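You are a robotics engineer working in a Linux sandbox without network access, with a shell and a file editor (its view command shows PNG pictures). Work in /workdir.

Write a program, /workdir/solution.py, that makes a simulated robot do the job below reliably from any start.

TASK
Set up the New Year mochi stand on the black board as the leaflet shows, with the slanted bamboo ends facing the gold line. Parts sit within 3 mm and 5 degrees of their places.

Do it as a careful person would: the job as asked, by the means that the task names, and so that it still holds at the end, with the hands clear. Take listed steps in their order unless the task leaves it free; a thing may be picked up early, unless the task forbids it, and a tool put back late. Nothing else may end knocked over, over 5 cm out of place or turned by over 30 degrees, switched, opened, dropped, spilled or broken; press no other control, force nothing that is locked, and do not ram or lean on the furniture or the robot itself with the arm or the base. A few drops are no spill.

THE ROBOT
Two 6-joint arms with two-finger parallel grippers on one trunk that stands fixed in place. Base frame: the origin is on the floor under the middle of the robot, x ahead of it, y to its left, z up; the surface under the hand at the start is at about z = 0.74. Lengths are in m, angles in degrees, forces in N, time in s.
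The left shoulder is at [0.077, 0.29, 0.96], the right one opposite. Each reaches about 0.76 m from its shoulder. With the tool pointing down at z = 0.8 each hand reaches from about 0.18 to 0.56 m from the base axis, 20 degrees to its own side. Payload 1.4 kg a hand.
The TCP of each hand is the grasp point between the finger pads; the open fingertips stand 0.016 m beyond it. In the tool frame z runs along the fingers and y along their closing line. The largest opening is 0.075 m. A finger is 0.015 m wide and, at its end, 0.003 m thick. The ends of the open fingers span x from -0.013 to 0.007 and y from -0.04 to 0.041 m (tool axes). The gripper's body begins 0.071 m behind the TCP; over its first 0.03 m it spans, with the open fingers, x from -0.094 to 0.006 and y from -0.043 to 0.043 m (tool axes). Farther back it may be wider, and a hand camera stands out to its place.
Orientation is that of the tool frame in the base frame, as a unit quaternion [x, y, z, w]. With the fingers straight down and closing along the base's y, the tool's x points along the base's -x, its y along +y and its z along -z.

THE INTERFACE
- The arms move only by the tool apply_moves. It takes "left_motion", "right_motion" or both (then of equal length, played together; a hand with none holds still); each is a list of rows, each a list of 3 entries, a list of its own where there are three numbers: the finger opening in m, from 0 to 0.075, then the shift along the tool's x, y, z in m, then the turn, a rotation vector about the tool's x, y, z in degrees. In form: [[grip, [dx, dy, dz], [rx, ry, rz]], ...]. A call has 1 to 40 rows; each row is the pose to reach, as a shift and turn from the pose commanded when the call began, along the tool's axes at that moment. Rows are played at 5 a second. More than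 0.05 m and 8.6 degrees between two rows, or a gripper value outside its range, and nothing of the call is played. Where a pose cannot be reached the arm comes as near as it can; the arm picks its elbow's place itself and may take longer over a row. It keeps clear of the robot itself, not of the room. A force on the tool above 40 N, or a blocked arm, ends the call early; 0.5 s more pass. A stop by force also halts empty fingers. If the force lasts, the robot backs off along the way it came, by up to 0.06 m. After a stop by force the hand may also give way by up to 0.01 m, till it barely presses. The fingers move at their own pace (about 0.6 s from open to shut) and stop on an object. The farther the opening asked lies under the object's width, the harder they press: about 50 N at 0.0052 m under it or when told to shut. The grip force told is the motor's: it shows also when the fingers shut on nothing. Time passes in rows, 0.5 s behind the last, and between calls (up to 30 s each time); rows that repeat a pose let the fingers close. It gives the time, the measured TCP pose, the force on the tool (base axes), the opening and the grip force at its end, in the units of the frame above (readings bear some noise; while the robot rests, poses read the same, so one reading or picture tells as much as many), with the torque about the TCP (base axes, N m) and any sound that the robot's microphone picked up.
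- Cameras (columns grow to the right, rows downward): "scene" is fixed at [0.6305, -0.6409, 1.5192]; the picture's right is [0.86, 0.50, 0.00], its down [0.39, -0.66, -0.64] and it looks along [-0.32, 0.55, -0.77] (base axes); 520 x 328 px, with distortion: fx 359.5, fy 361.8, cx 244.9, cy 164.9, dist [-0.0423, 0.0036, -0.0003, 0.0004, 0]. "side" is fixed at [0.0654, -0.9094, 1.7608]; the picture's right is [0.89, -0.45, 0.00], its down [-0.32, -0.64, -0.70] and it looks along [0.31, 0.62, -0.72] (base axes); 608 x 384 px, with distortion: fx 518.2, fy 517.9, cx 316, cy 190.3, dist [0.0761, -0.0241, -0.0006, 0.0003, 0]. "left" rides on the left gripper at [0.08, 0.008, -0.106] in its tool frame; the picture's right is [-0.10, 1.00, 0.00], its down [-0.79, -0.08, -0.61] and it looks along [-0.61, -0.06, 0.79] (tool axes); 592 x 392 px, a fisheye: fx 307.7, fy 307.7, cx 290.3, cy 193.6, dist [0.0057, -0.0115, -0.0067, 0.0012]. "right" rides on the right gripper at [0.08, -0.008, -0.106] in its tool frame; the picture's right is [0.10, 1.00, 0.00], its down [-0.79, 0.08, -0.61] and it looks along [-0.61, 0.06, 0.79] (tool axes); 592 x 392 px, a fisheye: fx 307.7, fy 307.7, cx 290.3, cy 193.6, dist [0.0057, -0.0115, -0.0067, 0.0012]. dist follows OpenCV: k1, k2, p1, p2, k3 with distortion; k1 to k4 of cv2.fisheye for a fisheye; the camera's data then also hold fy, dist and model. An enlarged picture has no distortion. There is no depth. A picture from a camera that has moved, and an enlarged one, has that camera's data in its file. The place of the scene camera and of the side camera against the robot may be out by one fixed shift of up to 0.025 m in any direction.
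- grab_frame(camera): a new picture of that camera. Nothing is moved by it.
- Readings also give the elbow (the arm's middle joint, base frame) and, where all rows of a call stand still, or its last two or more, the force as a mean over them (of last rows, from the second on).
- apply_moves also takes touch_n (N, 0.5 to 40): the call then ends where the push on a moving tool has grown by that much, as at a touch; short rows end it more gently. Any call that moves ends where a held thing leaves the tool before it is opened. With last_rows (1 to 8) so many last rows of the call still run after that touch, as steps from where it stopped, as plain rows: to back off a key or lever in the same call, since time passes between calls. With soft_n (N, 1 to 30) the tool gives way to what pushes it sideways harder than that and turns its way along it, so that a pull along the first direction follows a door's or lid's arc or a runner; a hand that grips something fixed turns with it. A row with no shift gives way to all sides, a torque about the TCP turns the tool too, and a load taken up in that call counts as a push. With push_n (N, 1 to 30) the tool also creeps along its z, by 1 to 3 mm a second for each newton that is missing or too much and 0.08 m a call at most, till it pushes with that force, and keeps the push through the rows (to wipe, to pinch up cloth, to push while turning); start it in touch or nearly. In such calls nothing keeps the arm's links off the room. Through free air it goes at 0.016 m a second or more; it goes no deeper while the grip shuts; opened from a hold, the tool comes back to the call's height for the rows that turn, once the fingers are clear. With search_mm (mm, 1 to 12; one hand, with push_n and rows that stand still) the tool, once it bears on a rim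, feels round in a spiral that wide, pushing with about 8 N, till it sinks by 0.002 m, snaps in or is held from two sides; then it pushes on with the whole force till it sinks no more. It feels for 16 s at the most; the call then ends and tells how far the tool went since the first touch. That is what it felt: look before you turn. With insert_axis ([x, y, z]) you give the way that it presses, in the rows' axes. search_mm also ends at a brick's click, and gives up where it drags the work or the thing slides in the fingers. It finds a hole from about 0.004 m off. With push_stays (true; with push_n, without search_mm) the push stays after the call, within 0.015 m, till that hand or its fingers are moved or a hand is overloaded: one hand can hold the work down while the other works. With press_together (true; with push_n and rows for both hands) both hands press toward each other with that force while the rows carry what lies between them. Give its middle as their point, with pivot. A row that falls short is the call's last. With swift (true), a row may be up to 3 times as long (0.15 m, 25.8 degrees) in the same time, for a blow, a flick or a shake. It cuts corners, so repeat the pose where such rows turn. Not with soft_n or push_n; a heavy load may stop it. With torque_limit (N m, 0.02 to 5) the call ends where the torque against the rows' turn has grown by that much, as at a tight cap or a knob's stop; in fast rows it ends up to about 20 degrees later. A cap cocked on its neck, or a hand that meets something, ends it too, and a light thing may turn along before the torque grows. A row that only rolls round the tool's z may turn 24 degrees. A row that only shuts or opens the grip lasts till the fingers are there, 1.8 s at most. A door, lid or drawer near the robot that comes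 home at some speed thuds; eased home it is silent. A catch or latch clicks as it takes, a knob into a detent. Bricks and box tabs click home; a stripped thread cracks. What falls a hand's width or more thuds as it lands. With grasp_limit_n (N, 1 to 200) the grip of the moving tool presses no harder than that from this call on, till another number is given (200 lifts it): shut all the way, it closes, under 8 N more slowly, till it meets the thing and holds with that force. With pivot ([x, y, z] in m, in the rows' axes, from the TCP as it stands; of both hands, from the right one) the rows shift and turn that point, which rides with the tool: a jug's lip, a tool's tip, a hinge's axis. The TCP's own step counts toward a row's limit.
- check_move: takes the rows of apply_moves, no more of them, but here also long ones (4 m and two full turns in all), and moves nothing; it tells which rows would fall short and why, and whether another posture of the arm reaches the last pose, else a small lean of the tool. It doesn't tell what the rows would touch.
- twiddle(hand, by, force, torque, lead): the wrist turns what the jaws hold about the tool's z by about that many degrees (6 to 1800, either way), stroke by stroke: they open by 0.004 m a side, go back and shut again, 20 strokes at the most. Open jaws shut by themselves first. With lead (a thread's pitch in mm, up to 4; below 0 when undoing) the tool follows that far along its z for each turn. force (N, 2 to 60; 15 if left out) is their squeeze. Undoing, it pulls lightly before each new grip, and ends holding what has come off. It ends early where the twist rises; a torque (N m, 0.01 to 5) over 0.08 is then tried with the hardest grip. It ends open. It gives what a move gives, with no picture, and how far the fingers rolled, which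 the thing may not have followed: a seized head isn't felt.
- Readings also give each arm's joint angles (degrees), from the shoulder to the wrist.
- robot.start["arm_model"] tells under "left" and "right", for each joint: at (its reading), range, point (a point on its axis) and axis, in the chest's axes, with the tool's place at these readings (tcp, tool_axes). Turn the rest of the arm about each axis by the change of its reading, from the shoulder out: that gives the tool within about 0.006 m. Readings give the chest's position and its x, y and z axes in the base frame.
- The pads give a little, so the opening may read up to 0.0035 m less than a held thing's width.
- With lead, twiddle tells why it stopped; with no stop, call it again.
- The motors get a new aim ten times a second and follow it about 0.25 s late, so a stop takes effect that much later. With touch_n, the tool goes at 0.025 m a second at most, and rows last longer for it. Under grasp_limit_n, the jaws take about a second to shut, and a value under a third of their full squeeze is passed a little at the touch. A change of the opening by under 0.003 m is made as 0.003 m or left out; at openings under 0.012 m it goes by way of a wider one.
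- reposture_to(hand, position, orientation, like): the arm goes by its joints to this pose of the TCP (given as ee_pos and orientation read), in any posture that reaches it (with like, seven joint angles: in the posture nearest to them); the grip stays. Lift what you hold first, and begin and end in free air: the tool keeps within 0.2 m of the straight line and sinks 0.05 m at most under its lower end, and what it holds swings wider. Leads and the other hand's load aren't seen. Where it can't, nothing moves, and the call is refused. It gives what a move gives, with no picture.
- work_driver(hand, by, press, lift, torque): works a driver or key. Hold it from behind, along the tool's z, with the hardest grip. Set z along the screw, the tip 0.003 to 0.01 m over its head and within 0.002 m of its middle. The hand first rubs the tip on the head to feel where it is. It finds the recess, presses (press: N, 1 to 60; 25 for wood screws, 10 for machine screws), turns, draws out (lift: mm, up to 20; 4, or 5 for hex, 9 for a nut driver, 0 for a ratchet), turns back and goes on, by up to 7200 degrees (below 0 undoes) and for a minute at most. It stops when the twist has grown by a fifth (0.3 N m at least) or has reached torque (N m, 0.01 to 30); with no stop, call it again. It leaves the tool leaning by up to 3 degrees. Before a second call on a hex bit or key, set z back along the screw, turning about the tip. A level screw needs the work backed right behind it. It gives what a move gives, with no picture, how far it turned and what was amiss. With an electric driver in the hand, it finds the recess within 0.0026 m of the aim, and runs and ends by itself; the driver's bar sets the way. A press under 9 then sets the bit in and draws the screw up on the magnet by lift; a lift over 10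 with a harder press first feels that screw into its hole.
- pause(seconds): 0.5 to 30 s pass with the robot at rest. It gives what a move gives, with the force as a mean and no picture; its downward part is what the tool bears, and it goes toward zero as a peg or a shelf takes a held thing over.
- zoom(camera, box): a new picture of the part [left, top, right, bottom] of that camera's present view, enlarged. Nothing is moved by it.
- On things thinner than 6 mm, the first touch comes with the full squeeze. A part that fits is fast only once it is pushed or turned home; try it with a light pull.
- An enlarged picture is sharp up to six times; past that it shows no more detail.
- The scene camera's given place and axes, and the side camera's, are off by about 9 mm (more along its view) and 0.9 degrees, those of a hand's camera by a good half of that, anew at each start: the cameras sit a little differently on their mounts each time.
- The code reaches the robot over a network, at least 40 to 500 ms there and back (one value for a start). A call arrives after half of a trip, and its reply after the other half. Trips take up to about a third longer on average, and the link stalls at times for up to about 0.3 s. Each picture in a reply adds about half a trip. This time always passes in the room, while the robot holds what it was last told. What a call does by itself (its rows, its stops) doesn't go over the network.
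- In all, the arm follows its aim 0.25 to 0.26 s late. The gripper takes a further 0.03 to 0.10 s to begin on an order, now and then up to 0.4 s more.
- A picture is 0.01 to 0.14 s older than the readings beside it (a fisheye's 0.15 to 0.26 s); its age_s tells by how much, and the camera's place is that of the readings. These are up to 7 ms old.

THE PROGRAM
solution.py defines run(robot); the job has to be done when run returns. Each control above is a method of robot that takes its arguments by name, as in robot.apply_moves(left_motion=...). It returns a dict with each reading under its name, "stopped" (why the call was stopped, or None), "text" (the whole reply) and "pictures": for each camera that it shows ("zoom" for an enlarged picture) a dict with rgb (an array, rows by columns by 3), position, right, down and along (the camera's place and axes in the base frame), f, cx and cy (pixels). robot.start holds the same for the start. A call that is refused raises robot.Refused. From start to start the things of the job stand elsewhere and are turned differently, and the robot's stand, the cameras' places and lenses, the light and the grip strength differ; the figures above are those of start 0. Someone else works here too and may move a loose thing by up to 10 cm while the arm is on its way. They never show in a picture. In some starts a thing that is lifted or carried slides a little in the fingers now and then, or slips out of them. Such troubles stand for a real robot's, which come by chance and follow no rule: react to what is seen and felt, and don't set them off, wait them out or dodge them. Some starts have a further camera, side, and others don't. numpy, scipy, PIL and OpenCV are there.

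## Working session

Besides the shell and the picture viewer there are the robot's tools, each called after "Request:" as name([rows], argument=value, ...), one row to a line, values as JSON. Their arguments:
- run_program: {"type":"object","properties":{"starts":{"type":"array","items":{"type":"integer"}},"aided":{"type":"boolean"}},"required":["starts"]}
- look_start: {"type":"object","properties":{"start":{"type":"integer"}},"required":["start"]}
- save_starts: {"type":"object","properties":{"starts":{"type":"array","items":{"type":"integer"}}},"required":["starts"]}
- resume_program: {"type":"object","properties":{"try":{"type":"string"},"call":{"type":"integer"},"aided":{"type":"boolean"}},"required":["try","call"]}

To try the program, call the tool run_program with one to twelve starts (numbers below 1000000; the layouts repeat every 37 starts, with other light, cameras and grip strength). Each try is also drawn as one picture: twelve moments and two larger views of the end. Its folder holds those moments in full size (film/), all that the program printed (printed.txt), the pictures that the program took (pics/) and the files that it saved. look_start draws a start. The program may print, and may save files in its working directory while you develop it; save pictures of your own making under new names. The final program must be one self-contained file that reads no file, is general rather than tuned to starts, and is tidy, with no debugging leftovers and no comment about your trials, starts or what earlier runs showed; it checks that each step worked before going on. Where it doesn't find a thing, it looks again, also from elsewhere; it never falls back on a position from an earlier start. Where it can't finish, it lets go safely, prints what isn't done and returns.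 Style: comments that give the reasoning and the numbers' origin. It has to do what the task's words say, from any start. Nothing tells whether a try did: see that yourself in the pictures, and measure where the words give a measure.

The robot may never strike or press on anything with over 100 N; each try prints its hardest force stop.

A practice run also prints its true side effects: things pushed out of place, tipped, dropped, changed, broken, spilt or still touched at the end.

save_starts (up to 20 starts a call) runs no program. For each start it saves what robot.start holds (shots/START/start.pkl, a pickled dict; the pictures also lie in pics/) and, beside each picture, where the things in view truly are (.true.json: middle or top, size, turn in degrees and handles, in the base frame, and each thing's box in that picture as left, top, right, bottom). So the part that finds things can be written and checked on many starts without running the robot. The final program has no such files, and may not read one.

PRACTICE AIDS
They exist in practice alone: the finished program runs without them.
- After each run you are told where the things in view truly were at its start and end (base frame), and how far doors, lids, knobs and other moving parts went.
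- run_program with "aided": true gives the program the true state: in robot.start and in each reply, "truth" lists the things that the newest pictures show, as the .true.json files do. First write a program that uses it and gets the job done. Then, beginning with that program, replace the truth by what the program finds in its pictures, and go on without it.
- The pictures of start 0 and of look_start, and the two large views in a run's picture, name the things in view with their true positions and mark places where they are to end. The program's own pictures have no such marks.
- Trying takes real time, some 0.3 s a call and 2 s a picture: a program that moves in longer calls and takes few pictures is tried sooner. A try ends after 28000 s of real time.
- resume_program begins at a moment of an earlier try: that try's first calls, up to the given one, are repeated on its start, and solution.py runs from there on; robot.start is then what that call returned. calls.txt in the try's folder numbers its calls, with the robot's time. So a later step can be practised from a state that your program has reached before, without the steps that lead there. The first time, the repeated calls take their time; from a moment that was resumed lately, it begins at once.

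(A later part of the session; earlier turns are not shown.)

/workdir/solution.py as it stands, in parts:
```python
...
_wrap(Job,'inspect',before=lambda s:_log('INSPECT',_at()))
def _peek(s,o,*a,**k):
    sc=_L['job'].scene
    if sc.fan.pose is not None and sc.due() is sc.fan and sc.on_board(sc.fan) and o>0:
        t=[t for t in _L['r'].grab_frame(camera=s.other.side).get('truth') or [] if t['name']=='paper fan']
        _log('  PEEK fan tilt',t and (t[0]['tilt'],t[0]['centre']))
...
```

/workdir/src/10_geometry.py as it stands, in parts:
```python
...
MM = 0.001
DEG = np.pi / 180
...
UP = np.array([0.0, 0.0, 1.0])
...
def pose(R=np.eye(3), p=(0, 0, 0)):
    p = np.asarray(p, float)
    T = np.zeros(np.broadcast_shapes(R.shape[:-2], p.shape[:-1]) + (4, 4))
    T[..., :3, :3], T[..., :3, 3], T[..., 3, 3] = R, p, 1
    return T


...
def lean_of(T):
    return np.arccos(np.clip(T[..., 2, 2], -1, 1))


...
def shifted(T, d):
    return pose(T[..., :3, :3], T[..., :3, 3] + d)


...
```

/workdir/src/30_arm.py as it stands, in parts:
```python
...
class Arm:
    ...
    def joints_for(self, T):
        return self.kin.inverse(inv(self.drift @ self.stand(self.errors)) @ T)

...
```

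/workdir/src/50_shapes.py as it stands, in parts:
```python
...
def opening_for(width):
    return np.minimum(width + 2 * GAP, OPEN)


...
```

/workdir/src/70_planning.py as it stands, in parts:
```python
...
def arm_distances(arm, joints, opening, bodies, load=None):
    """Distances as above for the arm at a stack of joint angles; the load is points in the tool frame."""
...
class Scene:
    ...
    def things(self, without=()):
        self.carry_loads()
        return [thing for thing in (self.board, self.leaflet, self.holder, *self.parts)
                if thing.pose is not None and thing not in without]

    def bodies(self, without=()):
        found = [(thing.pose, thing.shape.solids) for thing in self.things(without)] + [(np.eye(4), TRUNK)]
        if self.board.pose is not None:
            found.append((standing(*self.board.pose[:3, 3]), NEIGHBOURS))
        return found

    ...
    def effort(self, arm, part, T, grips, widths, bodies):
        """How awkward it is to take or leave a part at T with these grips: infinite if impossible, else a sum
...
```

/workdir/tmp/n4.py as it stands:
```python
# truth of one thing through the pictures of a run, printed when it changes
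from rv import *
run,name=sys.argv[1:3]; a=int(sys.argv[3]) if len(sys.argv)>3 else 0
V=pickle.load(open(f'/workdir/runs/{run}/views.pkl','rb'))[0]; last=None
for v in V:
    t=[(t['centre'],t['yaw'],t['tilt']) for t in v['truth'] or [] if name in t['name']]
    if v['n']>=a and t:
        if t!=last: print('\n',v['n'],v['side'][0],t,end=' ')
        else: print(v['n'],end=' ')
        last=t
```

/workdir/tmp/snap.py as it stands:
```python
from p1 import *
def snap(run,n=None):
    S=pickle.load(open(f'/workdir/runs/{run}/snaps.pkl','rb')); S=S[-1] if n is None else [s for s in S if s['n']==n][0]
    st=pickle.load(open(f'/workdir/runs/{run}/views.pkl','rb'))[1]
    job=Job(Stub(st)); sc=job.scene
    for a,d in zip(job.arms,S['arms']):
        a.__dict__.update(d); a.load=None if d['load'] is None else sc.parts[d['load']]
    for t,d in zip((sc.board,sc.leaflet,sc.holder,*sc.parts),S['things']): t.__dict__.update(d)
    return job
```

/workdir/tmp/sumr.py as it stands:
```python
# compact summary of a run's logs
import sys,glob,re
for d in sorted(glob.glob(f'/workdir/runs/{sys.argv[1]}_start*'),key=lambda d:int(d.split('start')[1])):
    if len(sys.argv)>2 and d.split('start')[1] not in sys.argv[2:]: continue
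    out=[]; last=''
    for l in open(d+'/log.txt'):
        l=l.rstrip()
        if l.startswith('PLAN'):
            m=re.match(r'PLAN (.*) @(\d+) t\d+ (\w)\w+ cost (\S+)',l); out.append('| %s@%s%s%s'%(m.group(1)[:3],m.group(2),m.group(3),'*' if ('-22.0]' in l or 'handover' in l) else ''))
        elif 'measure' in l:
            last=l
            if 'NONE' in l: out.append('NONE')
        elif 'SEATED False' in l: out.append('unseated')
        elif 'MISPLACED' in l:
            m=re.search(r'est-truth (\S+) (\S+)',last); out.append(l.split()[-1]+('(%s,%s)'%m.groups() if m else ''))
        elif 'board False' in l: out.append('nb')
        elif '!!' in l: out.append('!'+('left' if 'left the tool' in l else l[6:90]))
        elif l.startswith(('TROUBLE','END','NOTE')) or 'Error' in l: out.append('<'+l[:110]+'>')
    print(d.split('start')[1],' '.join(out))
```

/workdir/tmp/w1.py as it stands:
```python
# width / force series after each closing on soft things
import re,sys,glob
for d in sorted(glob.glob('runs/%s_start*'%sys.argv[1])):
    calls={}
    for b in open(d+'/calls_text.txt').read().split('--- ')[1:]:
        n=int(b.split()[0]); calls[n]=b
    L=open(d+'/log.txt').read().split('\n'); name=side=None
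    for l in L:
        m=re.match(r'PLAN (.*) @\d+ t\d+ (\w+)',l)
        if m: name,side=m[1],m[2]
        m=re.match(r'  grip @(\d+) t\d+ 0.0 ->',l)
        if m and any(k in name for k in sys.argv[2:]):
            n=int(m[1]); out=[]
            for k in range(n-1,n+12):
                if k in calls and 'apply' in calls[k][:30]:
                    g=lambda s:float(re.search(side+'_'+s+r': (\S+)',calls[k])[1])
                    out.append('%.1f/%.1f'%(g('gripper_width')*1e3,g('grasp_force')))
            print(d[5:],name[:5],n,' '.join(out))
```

Request:
run_program(starts=[2,3,4,5,18,6,7,8,9], aided=true)

```text
start 2: the program ran to its end; ended at 464 s after 262 calls; force stops 0; side effects: ny fan is still touched; picture: runs/022_start2/film.png
truly, at the start (base frame, m): wooden pedestal middle [0.414, 0.216, 0.764], turned 93.0 degrees; offering dish middle [0.543, 0.242, 0.753], turned 86.0 degrees; large round mochi middle [0.354, -0.107, 0.751], turned -61.0 degrees; small round mochi middle [0.388, -0.354, 0.749], turned 46.0 degrees; little orange middle [0.363, 0.053, 0.752], turned -117.0 degrees; paper fan middle [0.526, -0.325, 0.827], turned -96.0 degrees; bamboo posy middle [0.5, 0.365, 0.791], turned 110.0 degrees; bamboo posy middle [0.467, -0.446, 0.791], turned 104.0 degrees; stone holder middle [0.528, -0.325, 0.757], turned -96.0 degrees; teacup lid middle [0.37, -0.69, 0.755], turned 90.0 degrees; lacquer board middle [0.508, -0.045, 0.756], turned -90.0 degrees; thumb nut middle [0.402, 0.585, 0.749], turned 90.0 degrees; wooden pusher middle [0.492, 0.565, 0.768], turned 90.0 degrees; blue teacup middle [0.34, -0.8, 0.773], turned 90.0 degrees
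truly, at the end (base frame, m): wooden pedestal middle [0.502, -0.045, 0.786], turned 90.0 degrees; offering dish middle [0.502, -0.044, 0.815], turned 0.0 degrees; large round mochi middle [0.504, -0.045, 0.825], turned -100.0 degrees; small round mochi middle [0.502, -0.045, 0.846], turned 107.0 degrees; little orange middle [0.502, -0.045, 0.868], turned -90.0 degrees; paper fan middle [0.568, -0.045, 0.825], turned -88.0 degrees; bamboo posy middle [0.5, 0.365, 0.791], turned 110.0 degrees; bamboo posy middle [0.467, -0.446, 0.791], turned 104.0 degrees; lacquer board middle [0.508, -0.045, 0.756], turned -90.0 degrees; mochi stand leaflet middle [0.742, -0.158, 0.873], turned -85.0 degrees; stone holder middle [0.528, -0.325, 0.757], turned -97.0 degrees
EXC TypeError: '>' not supported between instances of 'Arm' and 'int'

start 3: the program ran to its end; ended at 305 s after 191 calls; force stops 0; side effects: none; picture: runs/022_start3/film.png
truly, at the start (base frame, m): wooden pedestal middle [0.399, 0.427, 0.764], turned 128.0 degrees; offering dish middle [0.565, 0.303, 0.753], turned -111.0 degrees; large round mochi middle [0.35, -0.227, 0.751], turned 178.0 degrees; small round mochi middle [0.606, -0.316, 0.749], turned 107.0 degrees; little orange middle [0.314, 0.037, 0.752], turned -41.0 degrees; paper fan middle [0.493, -0.302, 0.827], turned -117.0 degrees; bamboo posy middle [0.389, 0.219, 0.791], turned -6.0 degrees; bamboo posy middle [0.316, -0.107, 0.791], turned 9.0 degrees; lacquer board middle [0.458, 0.005, 0.756], turned -90.0 degrees; stone holder middle [0.494, -0.303, 0.757], turned -117.0 degrees; wooden pusher middle [0.442, 0.615, 0.768], turned 90.0 degrees; thumb nut middle [0.352, 0.635, 0.749], turned 90.0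 degrees
truly, at the end (base frame, m): wooden pedestal middle [0.452, 0.005, 0.786], turned 90.0 degrees; offering dish middle [0.452, 0.005, 0.815], turned -90.0 degrees; large round mochi middle [0.453, 0.003, 0.825], turned 142.0 degrees; small round mochi middle [0.453, 0.006, 0.846], turned 120.0 degrees; little orange middle [0.453, 0.005, 0.868], turned -86.0 degrees; paper fan middle [0.52, 0.005, 0.825], turned -91.0 degrees; bamboo posy middle [0.389, 0.219, 0.791], turned -6.0 degrees; bamboo posy middle [0.316, -0.107, 0.791], turned 9.0 degrees; lacquer board middle [0.458, 0.005, 0.756], turned -90.0 degrees; mochi stand leaflet middle [0.735, -0.004, 0.873], turned -89.0 degrees; stone holder middle [0.494, -0.303, 0.757], turned -117.0 degrees
EXC TypeError: '>' not supported between instances of 'Arm' and 'int'

start 4: the program ran to its end; ended at 357 s after 190 calls; force stops 0; side effects: none; picture: runs/022_start4/film.png
truly, at the start (base frame, m): wooden pedestal middle [0.339, 0.121, 0.764], turned 131.0 degrees; offering dish middle [0.563, 0.184, 0.753], turned 42.0 degrees; large round mochi middle [0.378, -0.321, 0.751], turned -11.0 degrees; small round mochi middle [0.317, -0.033, 0.749], turned -17.0 degrees; little orange middle [0.487, -0.447, 0.752], turned -113.0 degrees; paper fan middle [0.486, -0.358, 0.827], turned -55.0 degrees; bamboo posy middle [0.436, 0.199, 0.791], turned 154.0 degrees; bamboo posy middle [0.36, -0.456, 0.791], turned -20.0 degrees; stone holder middle [0.487, -0.357, 0.757], turned -55.0 degrees; lacquer board middle [0.458, -0.095, 0.756], turned -90.0 degrees; mochi stand leaflet middle [0.717, -0.127, 0.873], turned -95.0 degrees
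truly, at the end (base frame, m): wooden pedestal middle [0.452, -0.095, 0.786], turned 90.0 degrees; offering dish middle [0.453, -0.095, 0.815], turned 0.0 degrees; large round mochi middle [0.453, -0.095, 0.825], turned -10.0 degrees; small round mochi middle [0.451, -0.095, 0.846], turned -54.0 degrees; little orange middle [0.452, -0.096, 0.868], turned -91.0 degrees; paper fan middle [0.519, -0.095, 0.825], turned -90.0 degrees; bamboo posy middle [0.436, 0.199, 0.791], turned 154.0 degrees; bamboo posy middle [0.36, -0.456, 0.791], turned -20.0 degrees; lacquer board middle [0.458, -0.095, 0.756], turned -90.0 degrees; mochi stand leaflet middle [0.717, -0.127, 0.873], turned -95.0 degrees; stone holder middle [0.487, -0.357, 0.757], turned -55.0 degrees
EXC TypeError: '>' not supported between instances of 'Arm' and 'int'

start 5: the program ran to its end; ended at 310 s after 150 calls; force stops 0; side effects: none; picture: runs/022_start5/film.png
truly, at the start (base frame, m): wooden pedestal middle [0.417, 0.002, 0.764], turned 52.0 degrees; offering dish middle [0.597, 0.229, 0.753], turned 51.0 degrees; large round mochi middle [0.454, -0.361, 0.751], turned 30.0 degrees; small round mochi middle [0.562, -0.477, 0.749], turned -130.0 degrees; little orange middle [0.459, -0.281, 0.752], turned 52.0 degrees; paper fan middle [0.696, -0.369, 0.827], turned -104.0 degrees; bamboo posy middle [0.482, 0.144, 0.791], turned -139.0 degrees; bamboo posy middle [0.598, -0.304, 0.791], turned 64.0 degrees; thumb nut middle [0.452, 0.535, 0.749], turned 90.0 degrees; lacquer board middle [0.558, -0.095, 0.756], turned -90.0 degrees; wooden pusher middle [0.542, 0.515, 0.768], turned 90.0 degrees; thumb nut middle [0.452, 0.615, 0.749], turned 90.0 degrees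; wooden pusher middle [0.542, 0.6, 0.768], turned 90.0 degrees; wooden pusher middle [0.622, 0.565, 0.768], turned 90.0 degrees; stone holder middle [0.698, -0.369, 0.757], turned -104.0 degrees
truly, at the end (base frame, m): wooden pedestal middle [0.552, -0.095, 0.786], turned 0.0 degrees; offering dish middle [0.552, -0.095, 0.815], turned 90.0 degrees; large round mochi middle [0.553, -0.095, 0.825], turned -24.0 degrees; small round mochi middle [0.553, -0.096, 0.846], turned -75.0 degrees; little orange middle [0.562, -0.267, 0.752], turned 3.0 degrees; paper fan middle [0.696, -0.369, 0.827], turned -104.0 degrees; bamboo posy middle [0.482, 0.144, 0.791], turned -139.0 degrees; bamboo posy middle [0.598, -0.304, 0.791], turned 64.0 degrees; thumb nut middle [0.452, 0.615, 0.749], turned 90.0 degrees; teacup lid middle [0.42, -0.74, 0.755], turned 90.0 degrees; blue teacup middle [0.39, -0.85, 0.773], turned 90.0 degrees
not in its place: orange, fan, posy, posy; not finished: no grip takes the orange toward its place

start 18: the program ran to its end; ended at 312 s after 184 calls; force stops 0; side effects: none; picture: runs/022_start18/film.png
truly, at the start (base frame, m): wooden pedestal middle [0.371, 0.17, 0.764], turned -46.0 degrees; offering dish middle [0.525, 0.334, 0.753], turned 172.0 degrees; large round mochi middle [0.389, -0.184, 0.751], turned -148.0 degrees; small round mochi middle [0.371, -0.03, 0.749], turned -134.0 degrees; little orange middle [0.353, 0.073, 0.752], turned 137.0 degrees; paper fan middle [0.502, -0.196, 0.827], turned -116.0 degrees; bamboo posy middle [0.399, 0.39, 0.791], turned -81.0 degrees; bamboo posy middle [0.686, -0.258, 0.791], turned -18.0 degrees; lacquer board middle [0.508, 0.005, 0.756],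 turned -90.0 degrees; stone holder middle [0.503, -0.197, 0.757], turned -116.0 degrees
truly, at the end (base frame, m): wooden pedestal middle [0.502, 0.005, 0.786], turned 0.0 degrees; offering dish middle [0.503, 0.004, 0.815], turned 90.0 degrees; large round mochi middle [0.503, 0.004, 0.825], turned -85.0 degrees; small round mochi middle [0.502, 0.004, 0.846], turned -170.0 degrees; little orange middle [0.504, 0.005, 0.868], turned -87.0 degrees; paper fan middle [0.568, 0.005, 0.825], turned -93.0 degrees; bamboo posy middle [0.399, 0.39, 0.791], turned -81.0 degrees; bamboo posy middle [0.686, -0.258, 0.791], turned -18.0 degrees; lacquer board middle [0.508, 0.005, 0.756], turned -90.0 degrees; stone holder middle [0.503, -0.197, 0.757], turned -116.0 degrees; mochi stand leaflet middle [0.753, 0.11, 0.873], turned -103.0 degrees
EXC TypeError: '>' not supported between instances of 'Arm' and 'int'

start 6: the program ran to its end; ended at 381 s after 227 calls; force stops 0; side effects: ny fan is still touched; picture: runs/022_start6/film.png
truly, at the start (base frame, m): wooden pedestal middle [0.661, 0.287, 0.764], turned 32.0 degrees; offering dish middle [0.501, 0.283, 0.753], turned -164.0 degrees; large round mochi middle [0.44, -0.165, 0.751], turned 65.0 degrees; small round mochi middle [0.388, -0.258, 0.749], turned -166.0 degrees; little orange middle [0.513, -0.262, 0.752], turned -115.0 degrees; paper fan middle [0.583, -0.213, 0.827], turned -91.0 degrees; bamboo posy middle [0.347, 0.165, 0.791], turned 78.0 degrees; bamboo posy middle [0.385, -0.036, 0.791], turned -135.0 degrees; lacquer board middle [0.508, 0.055, 0.756], turned -90.0 degrees; stone holder middle [0.584, -0.213, 0.757], turned -91.0 degrees
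truly, at the end (base frame, m): wooden pedestal middle [0.502, 0.055, 0.786], turned 0.0 degrees; offering dish middle [0.503, 0.054, 0.815], turned -180.0 degrees; large round mochi middle [0.504, 0.055, 0.825], turned 75.0 degrees; small round mochi middle [0.503, 0.055, 0.846], turned -90.0 degrees; little orange middle [0.503, 0.054, 0.868], turned -90.0 degrees; paper fan middle [0.431, -0.052, 0.898], turned -104.0 degrees; bamboo posy middle [0.347, 0.165, 0.791], turned 78.0 degrees; bamboo posy middle [0.385, -0.036, 0.791], turned -135.0 degrees; lacquer board middle [0.508, 0.055, 0.756], turned -90.0 degrees; stone holder middle [0.585, -0.213, 0.757], turned -91.0 degrees; mochi stand leaflet middle [0.746, 0.013, 0.873], turned -96.0 degrees
EXC TypeError: '>' not supported between instances of 'Arm' and 'int'

start 7: the program ran to its end; ended at 426 s after 215 calls; force stops 0; side effects: none; picture: runs/022_start7/film.png
truly, at the start (base frame, m): wooden pedestal middle [0.448, 0.345, 0.764], turned -73.0 degrees; offering dish middle [0.338, 0.34, 0.753], turned -81.0 degrees; large round mochi middle [0.412, -0.438, 0.751], turned 53.0 degrees; small round mochi middle [0.325, -0.284, 0.749], turned -18.0 degrees; little orange middle [0.338, -0.167, 0.752], turned 81.0 degrees; paper fan middle [0.547, -0.241, 0.827], turned -110.0 degrees; bamboo posy middle [0.316, 0.003, 0.791], turned 118.0 degrees; bamboo posy middle [0.342, -0.071, 0.791], turned -13.0 degrees; lacquer board middle [0.458, -0.045, 0.756], turned -90.0 degrees; stone holder middle [0.548, -0.241, 0.757], turned -110.0 degrees; mochi stand leaflet middle [0.673, 0.043, 0.873], turned -82.0 degrees
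truly, at the end (base frame, m): wooden pedestal middle [0.452, -0.045, 0.786], turned -180.0 degrees; offering dish middle [0.453, -0.045, 0.815], turned -180.0 degrees; large round mochi middle [0.454, -0.045, 0.825], turned 68.0 degrees; small round mochi middle [0.453, -0.046, 0.846], turned 52.0 degrees; little orange middle [0.451, -0.045, 0.868], turned -92.0 degrees; paper fan middle [0.517, -0.045, 0.825], turned -90.0 degrees; bamboo posy middle [0.316, 0.003, 0.791], turned 118.0 degrees; bamboo posy middle [0.342, -0.071, 0.791], turned -13.0 degrees; lacquer board middle [0.458, -0.045, 0.756], turned -90.0 degrees; mochi stand leaflet middle [0.673, 0.043, 0.873], turned -82.0 degrees; stone holder middle [0.549, -0.241, 0.757], turned -111.0 degrees
EXC TypeError: '>' not supported between instances of 'Arm' and 'int'

start 8: the program ran to its end; ended at 370 s after 204 calls; force stops 0; side effects: none; picture: runs/022_start8/film.png
truly, at the start (base frame, m): wooden pedestal middle [0.319, 0.114, 0.764], turned -100.0 degrees; offering dish middle [0.408, 0.253, 0.753], turned -31.0 degrees; large round mochi middle [0.575, -0.459, 0.751], turned 112.0 degrees; small round mochi middle [0.353, -0.506, 0.749], turned -24.0 degrees; little orange middle [0.419, -0.272, 0.752], turned -72.0 degrees; paper fan middle [0.491, -0.342, 0.827], turned -108.0 degrees; bamboo posy middle [0.567, 0.289, 0.791], turned 54.0 degrees; bamboo posy middle [0.334, -0.288, 0.791], turned 126.0 degrees; stone holder middle [0.493, -0.342, 0.757], turned -108.0 degrees; lacquer board middle [0.458, -0.095, 0.756], turned -90.0 degrees; mochi stand leaflet middle [0.722, -0.059, 0.873], turned -92.0 degrees
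truly, at the end (base frame, m): wooden pedestal middle [0.452, -0.095, 0.786], turned -180.0 degrees; offering dish middle [0.453, -0.095, 0.815], turned -180.0 degrees; large round mochi middle [0.452, -0.096, 0.825], turned -161.0 degrees; small round mochi middle [0.452, -0.096, 0.846], turned 40.0 degrees; little orange middle [0.451, -0.097, 0.868], turned -89.0 degrees; paper fan middle [0.517, -0.095, 0.825], turned -91.0 degrees; bamboo posy middle [0.567, 0.289, 0.791], turned 54.0 degrees; bamboo posy middle [0.334, -0.288, 0.791], turned 126.0 degrees; lacquer board middle [0.458, -0.095, 0.756], turned -90.0 degrees; mochi stand leaflet middle [0.722, -0.059, 0.873], turned -92.0 degrees; stone holder middle [0.493, -0.343, 0.757], turned -108.0 degrees
EXC TypeError: '>' not supported between instances of 'Arm' and 'int'

start 9: the program ran to its end; ended at 278 s after 182 calls; force stops 0; side effects: ny fan is still touched; picture: runs/022_start9/film.png
truly, at the start (base frame, m): wooden pedestal middle [0.343, 0.33, 0.764], turned 171.0 degrees; offering dish middle [0.512, 0.289, 0.753], turned 136.0 degrees; large round mochi middle [0.324, 0.047, 0.751], turned 98.0 degrees; small round mochi middle [0.41, -0.329, 0.749], turned 54.0 degrees; little orange middle [0.447, -0.408, 0.752], turned -58.0 degrees; paper fan middle [0.529, -0.24, 0.827], turned -101.0 degrees; bamboo posy middle [0.319, 0.129, 0.791], turned -75.0 degrees; bamboo posy middle [0.306, -0.426, 0.791], turned 50.0 degrees; teacup lid middle [0.32, -0.69, 0.755], turned 90.0 degrees; lacquer board middle [0.458, -0.045, 0.756], turned -90.0 degrees; blue teacup middle [0.29, -0.8, 0.773], turned 90.0 degrees; stone holder middle [0.531, -0.24, 0.757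], turned -101.0 degrees; wooden saucer middle [0.42, -0.78, 0.748], turned 90.0 degrees
truly, at the end (base frame, m): wooden pedestal middle [0.452, -0.045, 0.786], turned 90.0 degrees; offering dish middle [0.452, -0.044, 0.815], turned 90.0 degrees; large round mochi middle [0.452, -0.046, 0.825], turned 40.0 degrees; small round mochi middle [0.452, -0.045, 0.846], turned 125.0 degrees; little orange middle [0.452, -0.044, 0.868], turned -89.0 degrees; paper fan middle [0.516, -0.045, 0.825], turned -91.0 degrees; bamboo posy middle [0.319, 0.129, 0.791], turned -75.0 degrees; bamboo posy middle [0.306, -0.426, 0.791], turned 50.0 degrees; lacquer board middle [0.458, -0.045, 0.756], turned -90.0 degrees; mochi stand leaflet middle [0.719, -0.068, 0.873], turned -93.0 degrees; stone holder middle [0.531, -0.24, 0.757], turned -101.0 degrees
EXC TypeError: '>' not supported between instances of 'Arm' and 'int'
```

```bash
cd /workdir && export PYTHONPATH=$PYTHONPATH:/workdir/tmp && sed -i 's/^def _peek(s,o,/def _peek(r,s,o,/' exp/hook.py && python3 tmp/sumr.py 022 | sed 's/TypeError.*Arm.*int.>//' | cut -c1-900; sed -n '/PLAN orange/,$p' runs/022_start5/log.txt | cut -c1-160 | head -40
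```

```text
2 | ped@20l 0.19(0.6,0.1) | dis@41l 0.36(1.1,-0.7) | lar@61r 0.63(-0.1,-0.2) | sma@95r <TROUBLE @111 t209 the small mochi has slipped out of the fingers> | sma@114r 0.66(-0.1,-0.6) | ora@139r 1.29(0.7,0.3) | ora@161r 0.50(1.5,-0.1) | fan@179r* | fan@203l < <END @262 t464 cpu 38>
3 | ped@20l 0.26(0.8,0.1) | dis@44l 0.20(0.3,-0.1) | lar@65r 0.53(-0.4,0.5) | sma@108r 0.54(-0.7,-0.1) | ora@136r 0.59(-0.1,1.2) | fan@164r < <END @191 t305 cpu 31>
4 | ped@20r 0.21(0.3,0.5) | dis@44l 0.39(0.1,-0.3) | lar@69r 1.03(-0.1,0.5) | lar@97r 0.42(-0.7,0.7) | sma@120r 0.69(-0.1,-0.7) | ora@142r | ora@145r 0.46(0.5,0.5) | fan@163r < <END @190 t357 cpu 34>
5 | ped@20r 0.21(0.6,-0.1) | dis@43l 0.22(0.3,0.3) | lar@86r 0.26(-0.2,-0.1) | sma@112r 0.39(-0.8,0.1) | ora@134r <TROUBLE @146 t270 the orange has slipped out of the fingers> <TROUBLE @149 t276 no grip takes the orange toward its place> <TROUBLE @149 t276 no grip takes the orange toward its place> <TROUBLE @149 t276 no grip takes the orange toward its place> <TROUBLE @149 t276 no grip takes the orange toward its place> <TROUBLE @149 t276 no grip takes the orange toward its place> <TROUBLE @149 t276 no grip takes the orange toward its place> <TROUBLE @149 t276 no grip takes the orange toward its place> <TROUBLE @149 t276 no grip takes the orange toward its place> <TROUBLE @149 t276 no grip takes the orange toward its place> <TROUBLE @149 t276 no grip takes the orange toward its place> <TROUBLE @149 t276 no grip takes the orange toward its place> <TROUBLE @149 t276 no grip takes the orang
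6 | ped@20l 0.29(0.9,-0.1) | dis@47l 0.32(-0.2,0.4) | lar@66r 0.91(-0.5,0.8) | lar@93l 0.94(-0.7,0.7) | lar@117l 0.57(-0.7,1.1) | sma@139r 0.48(-0.4,0.1) | ora@159r 1.10(-0.2,0.9) | ora@184l 0.42(0.2,0.6) | fan@206r* nb < <END @227 t381 cpu 34>
7 | ped@20l | ped@33l 0.20(0.1,-0.6) | dis@44l 0.54(1.3,-0.7) | lar@67r 0.82(0.2,0.1) | lar@91r 0.61(-0.2,-0.1) | sma@121r 0.89(0.4,-0.6) | sma@144r 0.51(0.0,-0.1) | ora@164r 0.67(0.8,0.3) | fan@185r < <END @215 t426 cpu 35>
8 | ped@20r 0.27(0.6,0.6) | dis@47l 0.39(0.2,0.1) | lar@76r 0.51(0.4,-0.2) | sma@103r <TROUBLE @120 t232 the small mochi has slipped out of the fingers> | sma@123r NONE <TROUBLE @126 t244 the small mochi isn't where it was> | sma@129r 0.38(0.3,-0.1) | ora@150r 0.38(0.8,0.9) | fan@178r < <END @204 t370 cpu 35>
9 | ped@20l 0.17(0.2,0.5) | dis@47l 0.49(1.4,-0.5) | lar@66r 0.56(0.1,0.3) | sma@90r 0.39(0.2,-1.1) | ora@118r 0.59(1.3,-0.5) | fan@139r < <END @182 t278 cpu 27>
18 | ped@20l | ped@33l 0.26(0.8,-0.1) | dis@44l 0.30(-0.3,0.4) | lar@72r NONE <TROUBLE @76 t135 the large mochi isn't where it was> | lar@79l 0.35(-0.1,0.4) | sma@105l 0.43(-0.3,0.9) | ora@128l 0.71(-0.1,-0.1) | fan@156r < <END @184 t312 cpu 27>
PLAN orange @134 t247 right cost 1.6 19/21  > 19/15 goal [0.0, -0.0, 94.0] 
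  measure orange @137 t252 q1.00 n142 [-0.8 -0.5 0.1 | -0.1 0.1 0.4] est-truth -1.6 -0.8 z-0.1 yaw 0.8 lean 0.1/0
  approach @138 t258 [-0.4 0.2 -1.0 | 0.2 -0.2 -0.0]
  measure orange @140 t258 q0.87 n138 [0.1 0.3 -0.3 | -0.2 0.0 -0.0] est-truth -1.4 -0.5 z-0.4 yaw 0.7 lean 0.2/0
  grip @141 t260 34.0 -> 33.7 mm 0.1 N
  grip @142 t262 0.0 -> 28.7 mm 4.6 N
  await @143 t263 28.7 mm 4.7 N
   !! stopped 145 stopped in row 7 (right hand): the held thing left the tool; the commanded pose is now the measured one
  await @146 t270 0.0 mm 42.7 N
  feels False 0.0 mm 42.7 N
TROUBLE @146 t270 the orange has slipped out of the fingers
  feels False 0.0 mm 42.7 N
  find orange 1 q0.92 n107 (0.542 -0.261 83) est-truth -1.8 -1.0 z15.5 yaw -10.5 lean 91.4/0
TROUBLE @149 t276 no grip takes the orange toward its place
TROUBLE @149 t276 no grip takes the orange toward its place
TROUBLE @149 t276 no grip takes the orange toward its place
TROUBLE @149 t276 no grip takes the orange toward its place
TROUBLE @149 t276 no grip takes the orange toward its place
TROUBLE @149 t276 no grip takes the orange toward its place
TROUBLE @149 t276 no grip takes the orange toward its place
TROUBLE @149 t276 no grip takes the orange toward its place
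TROUBLE @149 t276 no grip takes the orange toward its place
TROUBLE @149 t276 no grip takes the orange toward its place
TROUBLE @149 t276 no grip takes the orange toward its place
TROUBLE @149 t276 no grip takes the orange toward its place
TROUBLE @149 t276 no grip takes the orange toward its place
TROUBLE @149 t276 no grip takes the orange toward its place
TROUBLE @149 t276 no grip takes the orange toward its place
TROUBLE @149 t276 no grip takes the orange toward its place
TROUBLE @149 t276 no grip takes the orange toward its place
TROUBLE @149 t276 no grip takes the orange toward its place
TROUBLE @149 t276 no grip takes the orange toward its place
TROUBLE @149 t276 no grip takes the orange toward its place
END @150 t310 cpu 56
```

```bash
cd /workdir && export PYTHONPATH=$PYTHONPATH:/workdir/tmp && cat > tmp/r1.py <<'E'
from snap import *
job=snap('022_start5',149); sc=job.scene; p=sc.parts[4]
print(p.pose, [ (o.name,o.pose[:3,3]) for o in sc.parts[5:]], sc.board.pose[:3,3])
tools=p.pose@p.grips
for a in sc.arms:
    c0=sc.effort(a,p,p.pose,p.grips,p.widths,None); c1=sc.effort(a,p,p.pose,p.grips,p.widths,sc.bodies([p]))
    print(a.side,len(c0),np.isfinite(c0).sum(),np.isfinite(c1).sum())
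    for g in np.argsort(c0)[:np.isfinite(c0).sum()][:25]:
        T=shifted(tools[g],3*MM*UP); j=a.joints_for(T)
        d=arm_distances(a,j[None],opening_for(p.widths[g]),sc.bodies([p]))[0]
        print(' g',g,'tilt %.0f lean %.0f cost %.1f'%(lean_of(-p.grips[g])/DEG,lean_of(-tools[g])/DEG,c0[g]),c1[g].round(1),'closing z %.2f'%tools[g][2,1],(d/MM).round().astype(int))
print([t.name for t in sc.things([p])])
E
python3 tmp/r1.py; python3 tmp/n4.py 022_start5 'orange' 130 | cut -c1-200; python3 tmp/n4.py 022_start2 'small round' 95 | cut -c1-120 | head -5;  python3 tmp/n4.py 022_start8 'small round' 100 | cut -c1-120 | head -8; sed -n '/PLAN small mochi @103/,/PLAN small mochi @129/p' runs/022_start8/log.txt | cut -c1-160
```

```text
[[ 0.107  0.025  0.994  0.542]
 [ 0.994  0.009 -0.107 -0.261]
 [-0.012  1.    -0.024  0.756]
 [ 0.     0.     0.     1.   ]] [('fan', array([ 0.694, -0.362,  0.745])), ('posy', array([ 0.593, -0.298,  0.74 ])), ('posy', array([0.473, 0.15 , 0.739]))] [ 0.545 -0.09   0.762]
left 116 0 0
right 116 0 0
['board', 'leaflet', 'fan holder', 'pedestal', 'dish', 'large mochi', 'small mochi', 'fan', 'posy', 'posy']

 133 r [([0.459, -0.281, 0.752], 52.0, 0)] 134 136 137 139 140 
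 149 r [([0.562, -0.267, 0.752], 3.0, 0)] 

 95 r [([0.388, -0.354, 0.749], 46.0, 0)] 97 98 100 101 
 114 r [([0.385, -0.357, 0.749], 45.0, 0)] 116 117 119 120 
 129 r [([0.501, -0.04, 0.866], 107.0, 0)] 130 
 132 r [([0.503, -0.042, 0.872], 107.0, 1)] 133 

 102 r [([0.353, -0.506, 0.749], -24.0, 0)] 103 106 107 109 110 
 123 r [([0.355, -0.509, 0.749], -21.0, 0)] 
 125 r [([0.368, -0.43, 0.749], -12.0, 0)] 126 129 131 132 134 135 
 141 r [([0.451, -0.091, 0.865], 40.0, 1)] 142 
 144 r [([0.453, -0.096, 0.867], 40.0, 0)] 145 
 149 r [([0.452, -0.096, 0.846], 40.0, 0)] 150 152 153 155 156 162 163 165 166 168 169 177 178 180 181 183 184 189 190 1
PLAN small mochi @103 t199 right cost 1.0 19/54  > 19/54 goal [0.0, -0.0, 76.0] 
  measure small mochi @107 t212 q0.98 n105 [0.7 0.3 2.7 | -0.2 -0.0 -0.0] est-truth 0.4 -0.2 z0.0 yaw 0.0 lean 0.2/0
  approach @108 t217 [-2.5 2.1 -0.4 | 0.4 0.4 -0.1]
  measure small mochi @110 t217 q0.94 n105 [-0.5 -0.7 0.1 | -0.0 0.0 -0.0] est-truth -0.1 -0.9 z0.1 yaw 0.0 lean 0.2/0
  nudge [-1.5 3.0 -0.6 | 0.8 0.0 0.2]
  nudge [-1.5 2.8 -0.7 | 0.7 0.1 0.6]
  nudge [-1.4 2.8 -0.7 | 0.7 0.0 0.6]
  grip @114 t223 47.0 -> 45.6 mm 0.0 N
  grip @115 t225 0.0 -> 40.5 mm 2.4 N
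  await @116 t226 40.5 mm 2.5 N
   !! stopped 117 stopped in row 6 (right hand): the held thing left the tool; the commanded pose is now the measured one
  await @120 t232 0.0 mm 2.9 N
  feels False 0.0 mm 2.9 N
TROUBLE @120 t232 the small mochi has slipped out of the fingers
  feels False 0.0 mm 2.9 N
  find small mochi 1 q0.98 n57 (0.348 -0.516 1) est-truth 1.7 -1.6 z-2.7 yaw 0.0 lean 3.1/0
PLAN small mochi @123 t237 right cost 1.1 6/41  > 10/29 goal [0.0, -0.0, 76.0] 
  measure small mochi @126 t244 q0.01 n103 NONE
TROUBLE @126 t244 the small mochi isn't where it was
  find small mochi 1 q1.00 n61 (0.363 -0.435 1) est-truth 2.6 0.1 z-2.9 yaw 0.0 lean 1.7/0
PLAN small mochi @129 t250 right cost 1.2 21/41  > 19/53 goal [0.0, -0.0, 76.0] 
```

```bash
cd /workdir && export PYTHONPATH=$PYTHONPATH:/workdir/tmp && python3 tmp/w1.py 022 mochi orange | cut -c1-130; sed -n '/PLAN small mochi @95/,/PLAN small mochi @114/p' runs/022_start2/log.txt | cut -c1-160; grep -h 'measure \(large\|small\|orange\)' -B1 runs/022_start*/log.txt | grep -c 'board'
```

```text
022_start18 large 88 60.8/0.0 49.8/4.5 49.6/2.9 49.6/3.8 49.6/3.0 49.6/3.0 49.6/3.7 49.6/3.3 49.6/3.3
022_start18 small 114 47.6/0.1 38.2/2.2 38.2/1.7 38.2/2.0 38.2/2.4 38.2/2.7 38.2/1.6 38.2/2.4 38.2/2.5 38.2/2.5 57.2/0.0
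022_start18 orang 136 34.2/0.1 28.4/6.6 28.4/6.7 28.4/6.4 28.4/4.4 28.4/4.3 28.4/5.1
022_start2 large 70 61.0/0.1 50.7/2.2 50.7/2.8 50.7/2.4 50.7/2.2 50.7/2.5 50.7/3.1 50.7/2.9 50.7/2.9
022_start2 small 106 45.6/0.4 42.1/1.9 42.1/1.8 30.0/0.1 11.9/0.1 0.0/0.0 0.0/0.1 0.0/0.0 75.0/0.2 57.0/0.1
022_start2 small 125 47.9/0.1 37.4/2.3 37.4/2.4 37.4/2.4 37.4/1.6 37.4/2.1 37.4/1.7 37.4/2.2 57.4/0.1
022_start2 orang 147 34.4/0.2 28.8/3.7 28.8/2.6 28.8/3.5 28.8/3.0 28.8/2.5 28.8/3.0 28.8/3.1 28.8/3.1 28.8/2.8 44.0/0.0
022_start2 orang 169 33.9/0.0 28.7/4.4 28.7/4.5 28.7/3.9 28.7/4.4 28.7/4.5 43.7/0.0 43.7/0.1 24.6/0.0
022_start3 large 74 61.9/0.1 49.7/5.8 49.0/2.8 49.0/2.5 49.0/2.9 49.0/2.7 49.0/2.9 49.0/2.6 49.0/3.2
022_start3 small 116 47.9/0.0 38.2/1.7 38.2/2.2 38.2/1.8 38.2/2.0 38.2/2.0 38.2/1.9
022_start3 orang 147 34.2/0.0 28.8/2.7 28.8/2.7 28.8/2.4 28.8/2.7 28.8/3.0 28.8/3.2 28.8/2.4 28.8/2.5
022_start4 large 78 59.6/0.2 50.0/4.8 49.6/2.5 49.6/2.8 49.6/2.6 49.6/3.0 49.6/2.7 49.6/2.4 49.6/2.3 49.6/2.9 49.6/2.8
022_start4 large 106 60.8/0.0 51.2/2.1 51.2/2.5 51.2/2.6 51.2/2.0 51.2/1.2 51.2/2.0 51.2/2.1 51.2/2.2 51.2/2.2 71.2/0.0
022_start4 small 128 45.2/0.0 37.8/2.6 37.8/2.6 37.8/3.0 37.8/2.7 37.8/2.6 37.8/2.6 37.8/2.5 37.8/2.7 37.8/3.0 56.8/0.1
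022_start4 orang 153 33.8/0.6 28.4/6.9 28.4/7.1 28.4/7.0 28.4/6.8 28.4/6.7 44.2/0.1 44.2/0.0 16.4/0.1
022_start5 large 95 60.4/0.2 51.2/1.9 51.2/2.1 51.2/2.3 51.2/2.9 51.2/2.6 51.2/2.4 51.2/2.3 51.2/2.5
022_start5 small 120 45.2/0.1 38.0/1.7 38.0/1.7 38.0/1.8 38.0/2.0 38.0/2.0 38.0/2.2 38.0/1.7 56.8/0.1
022_start5 orang 142 33.7/0.1 28.7/4.6 28.7/4.7 28.7/4.2 0.0/43.3 0.0/42.7 0.0/42.8 74.6/0.0 74.6/0.0
022_start6 large 75 61.0/0.6 51.3/1.5 47.6/3.9 47.6/4.8 47.6/4.5 47.6/4.0 47.6/4.3 47.6/4.5 47.6/4.4
022_start6 large 102 61.9/0.0 49.1/9.6 48.0/3.5 48.0/4.0 47.8/3.6 47.8/3.2 47.8/3.4 47.8/3.8 47.8/3.5 47.8/3.3 47.8/3.7
022_start6 large 125 61.9/0.0 49.8/3.1 49.8/2.4 49.7/2.1 49.7/2.0 49.7/2.2 49.7/2.6 49.7/1.5 49.7/2.1 49.8/2.7 70.9/0.0
022_start6 small 149 45.5/0.0 39.1/1.6 39.1/1.6 39.1/2.1 39.1/2.6 39.1/1.4 57.1/0.1 57.1/0.1 44.1/0.1
022_start6 orang 167 34.1/0.0 28.2/6.0 28.2/6.5 28.2/5.9 28.2/6.5 28.2/5.8 28.2/6.3 28.2/5.9 28.2/5.8
022_start6 orang 194 33.9/0.0 28.3/7.1 28.3/7.1 28.3/6.8 28.3/7.1 28.3/7.3 28.3/7.4 28.3/7.1 44.3/0.0 44.3/0.1
022_start7 large 79 61.1/0.0 51.7/2.2 51.7/1.9 51.7/1.9 51.7/1.6 51.7/2.4 51.7/2.5 51.7/2.3 70.7/0.1 70.7/0.1
022_start7 large 99 60.6/0.0 50.2/2.3 50.2/2.4 50.2/1.9 50.2/1.6 50.2/1.9 50.2/1.8 50.2/2.3 50.2/2.3 50.2/2.5 50.2/2.2
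022_start7 small 130 46.0/0.2 39.0/3.6 39.0/3.3 38.7/2.1 38.7/2.5 38.7/2.0 38.7/2.3 38.7/2.6 38.7/2.4 38.7/2.7 56.7/0.1
022_start7 small 153 46.8/0.0 39.3/1.9 39.3/2.0 39.3/2.4 39.3/2.1 39.3/2.3 39.3/1.7 57.2/0.1 57.2/0.1
022_start7 orang 172 34.3/0.0 28.3/6.8 28.3/6.3 28.3/6.4 28.3/6.6 28.3/6.2 28.3/6.4 28.3/6.2 28.3/6.6 44.5/0.0 44.5/0.1
022_start8 large 85 60.4/0.0 49.6/11.9 47.7/3.5 47.7/3.6 47.7/3.8 47.7/3.3 47.7/3.1 47.7/3.0 47.7/3.2
022_start8 small 115 45.6/0.0 40.5/2.4 40.5/2.5 23.4/0.2 6.7/0.0 0.0/2.6 0.0/2.9 0.0/2.7 74.7/0.0 55.7/0.1
022_start8 small 137 46.9/0.1 36.7/2.8 36.7/2.4 36.7/3.0 36.7/2.9 36.7/2.8 36.7/2.9 56.6/0.1 56.6/0.0
022_start8 orang 158 33.6/0.0 28.3/6.1 28.3/6.3 28.3/6.3 28.3/6.1 28.3/6.1 28.3/6.2
022_start9 large 75 61.1/0.1 51.5/1.1 47.4/4.8 47.4/4.7 47.4/4.6 47.4/5.0 47.4/4.5 47.4/4.3 47.4/4.8
022_start9 small 101 46.4/0.4 37.4/3.3 37.4/3.4 37.4/3.3 37.4/3.3 37.4/3.4 37.4/3.1 37.4/3.3 37.4/3.3
022_start9 orang 126 34.6/0.0 28.5/5.9 28.5/5.6 28.5/6.3 28.5/5.6 28.5/5.5 28.5/5.7 44.5/0.0 44.5/0.0
PLAN small mochi @95 t182 right cost 1.0 30/48  > 29/57 goal [1.0, -0.0, 76.0] 
  measure small mochi @98 t189 q0.94 n106 [-2.5 2.3 0.5 | -0.0 0.5 -0.0] est-truth -1.6 1.1 z-2.1 yaw 0.0 lean 0.4/0
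  approach @99 t194 [-2.7 2.5 0.7 | 0.2 0.5 0.6]
  measure small mochi @101 t194 q0.99 n93 [0.4 0.4 1.1 | 0.2 0.3 -0.0] est-truth -1.1 1.4 z-1.0 yaw 0.0 lean 0.8/0
  nudge [-3.2 1.9 -0.7 | 0.2 0.2 0.5]
  nudge [-2.9 1.8 -0.3 | 0.3 0.2 0.6]
  nudge [-2.7 1.6 -0.3 | 0.5 0.2 0.9]
  grip @105 t201 47.0 -> 45.6 mm 0.4 N
  grip @106 t202 0.0 -> 42.1 mm 1.9 N
  await @107 t203 42.1 mm 1.8 N
   !! stopped 108 stopped in row 7 (right hand): the held thing left the tool; the commanded pose is now the measured one
  await @111 t209 0.0 mm 0.1 N
  feels False 0.0 mm 0.1 N
TROUBLE @111 t209 the small mochi has slipped out of the fingers
  feels False 0.0 mm 0.1 N
  find small mochi 1 q0.95 n59 (0.391 -0.352 -7) est-truth 1.8 -0.2 z-3.5 yaw 0.0 lean 1.0/0
PLAN small mochi @114 t214 right cost 1.2 29/35  > 29/57 goal [1.0, -0.0, 76.0] 
105
```

```bash
cd /workdir && wc -l src/*.py exp/hook.py && ls runs | tail -15 && ls tmp | head -100
```

```text
   183 src/10_geometry.py
    75 src/20_kinematics.py
   205 src/30_arm.py
   262 src/40_vision.py
   265 src/50_shapes.py
    44 src/60_calibration.py
   346 src/70_planning.py
   165 src/80_eyes.py
   454 src/90_job.py
    98 exp/hook.py
  2097 total
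021_start0
021_start18
021_start2
021_start3
021_start4
021_start5
022_start18
022_start2
022_start3
022_start4
022_start5
022_start6
022_start7
022_start8
022_start9
X.pkl
a.png
a.txt
b.png
b.txt
bfit.py
cal.pkl
cal1.pkl
cal1.py
cal11.pkl
cal13.pkl
cal14.pkl
cal16.pkl
cal19.pkl
cal2.py
cal3.pkl
cal3.py
cal4.pkl
cal5.pkl
cal6.pkl
cal7.pkl
cal8.pkl
ch.pkl
d1.py
d2.py
d3.py
d4.py
d5.py
d6.py
e1.py
e2.py
e3.py
e4.py
e5.py
e6.py
e7.py
ed.py
err2.pkl
f1.py
f2.py
f3.py
fr.py
g.py
g1.py
lay.py
m1.py
m2.py
m3.py
m4.py
m5.py
moves.pkl
n1.py
n2.py
n3.py
n4.py
n5.py
n6.py
n7.py
n7_021_start0.pkl
n7_021_start5.pkl
n8.py
n8_021_start0.pkl
n8_021_start5.pkl
n8b.py
o1
o1.txt
o2
o2.txt
p1.py
p2.py
p3.py
p4.py
pa.txt
parts.py
pb.txt
q1.py
q10.py
q11.py
q2.py
q3.py
q4.py
q5.py
q6.py
q7.py
q8.py
q9.py
r.py
r1.py
rv.py
s.png
s1.png
s7.png
shapes0.py
show.py
sim.py
snap.py
sumr.py
t1.py
t10.py
t11.py
```

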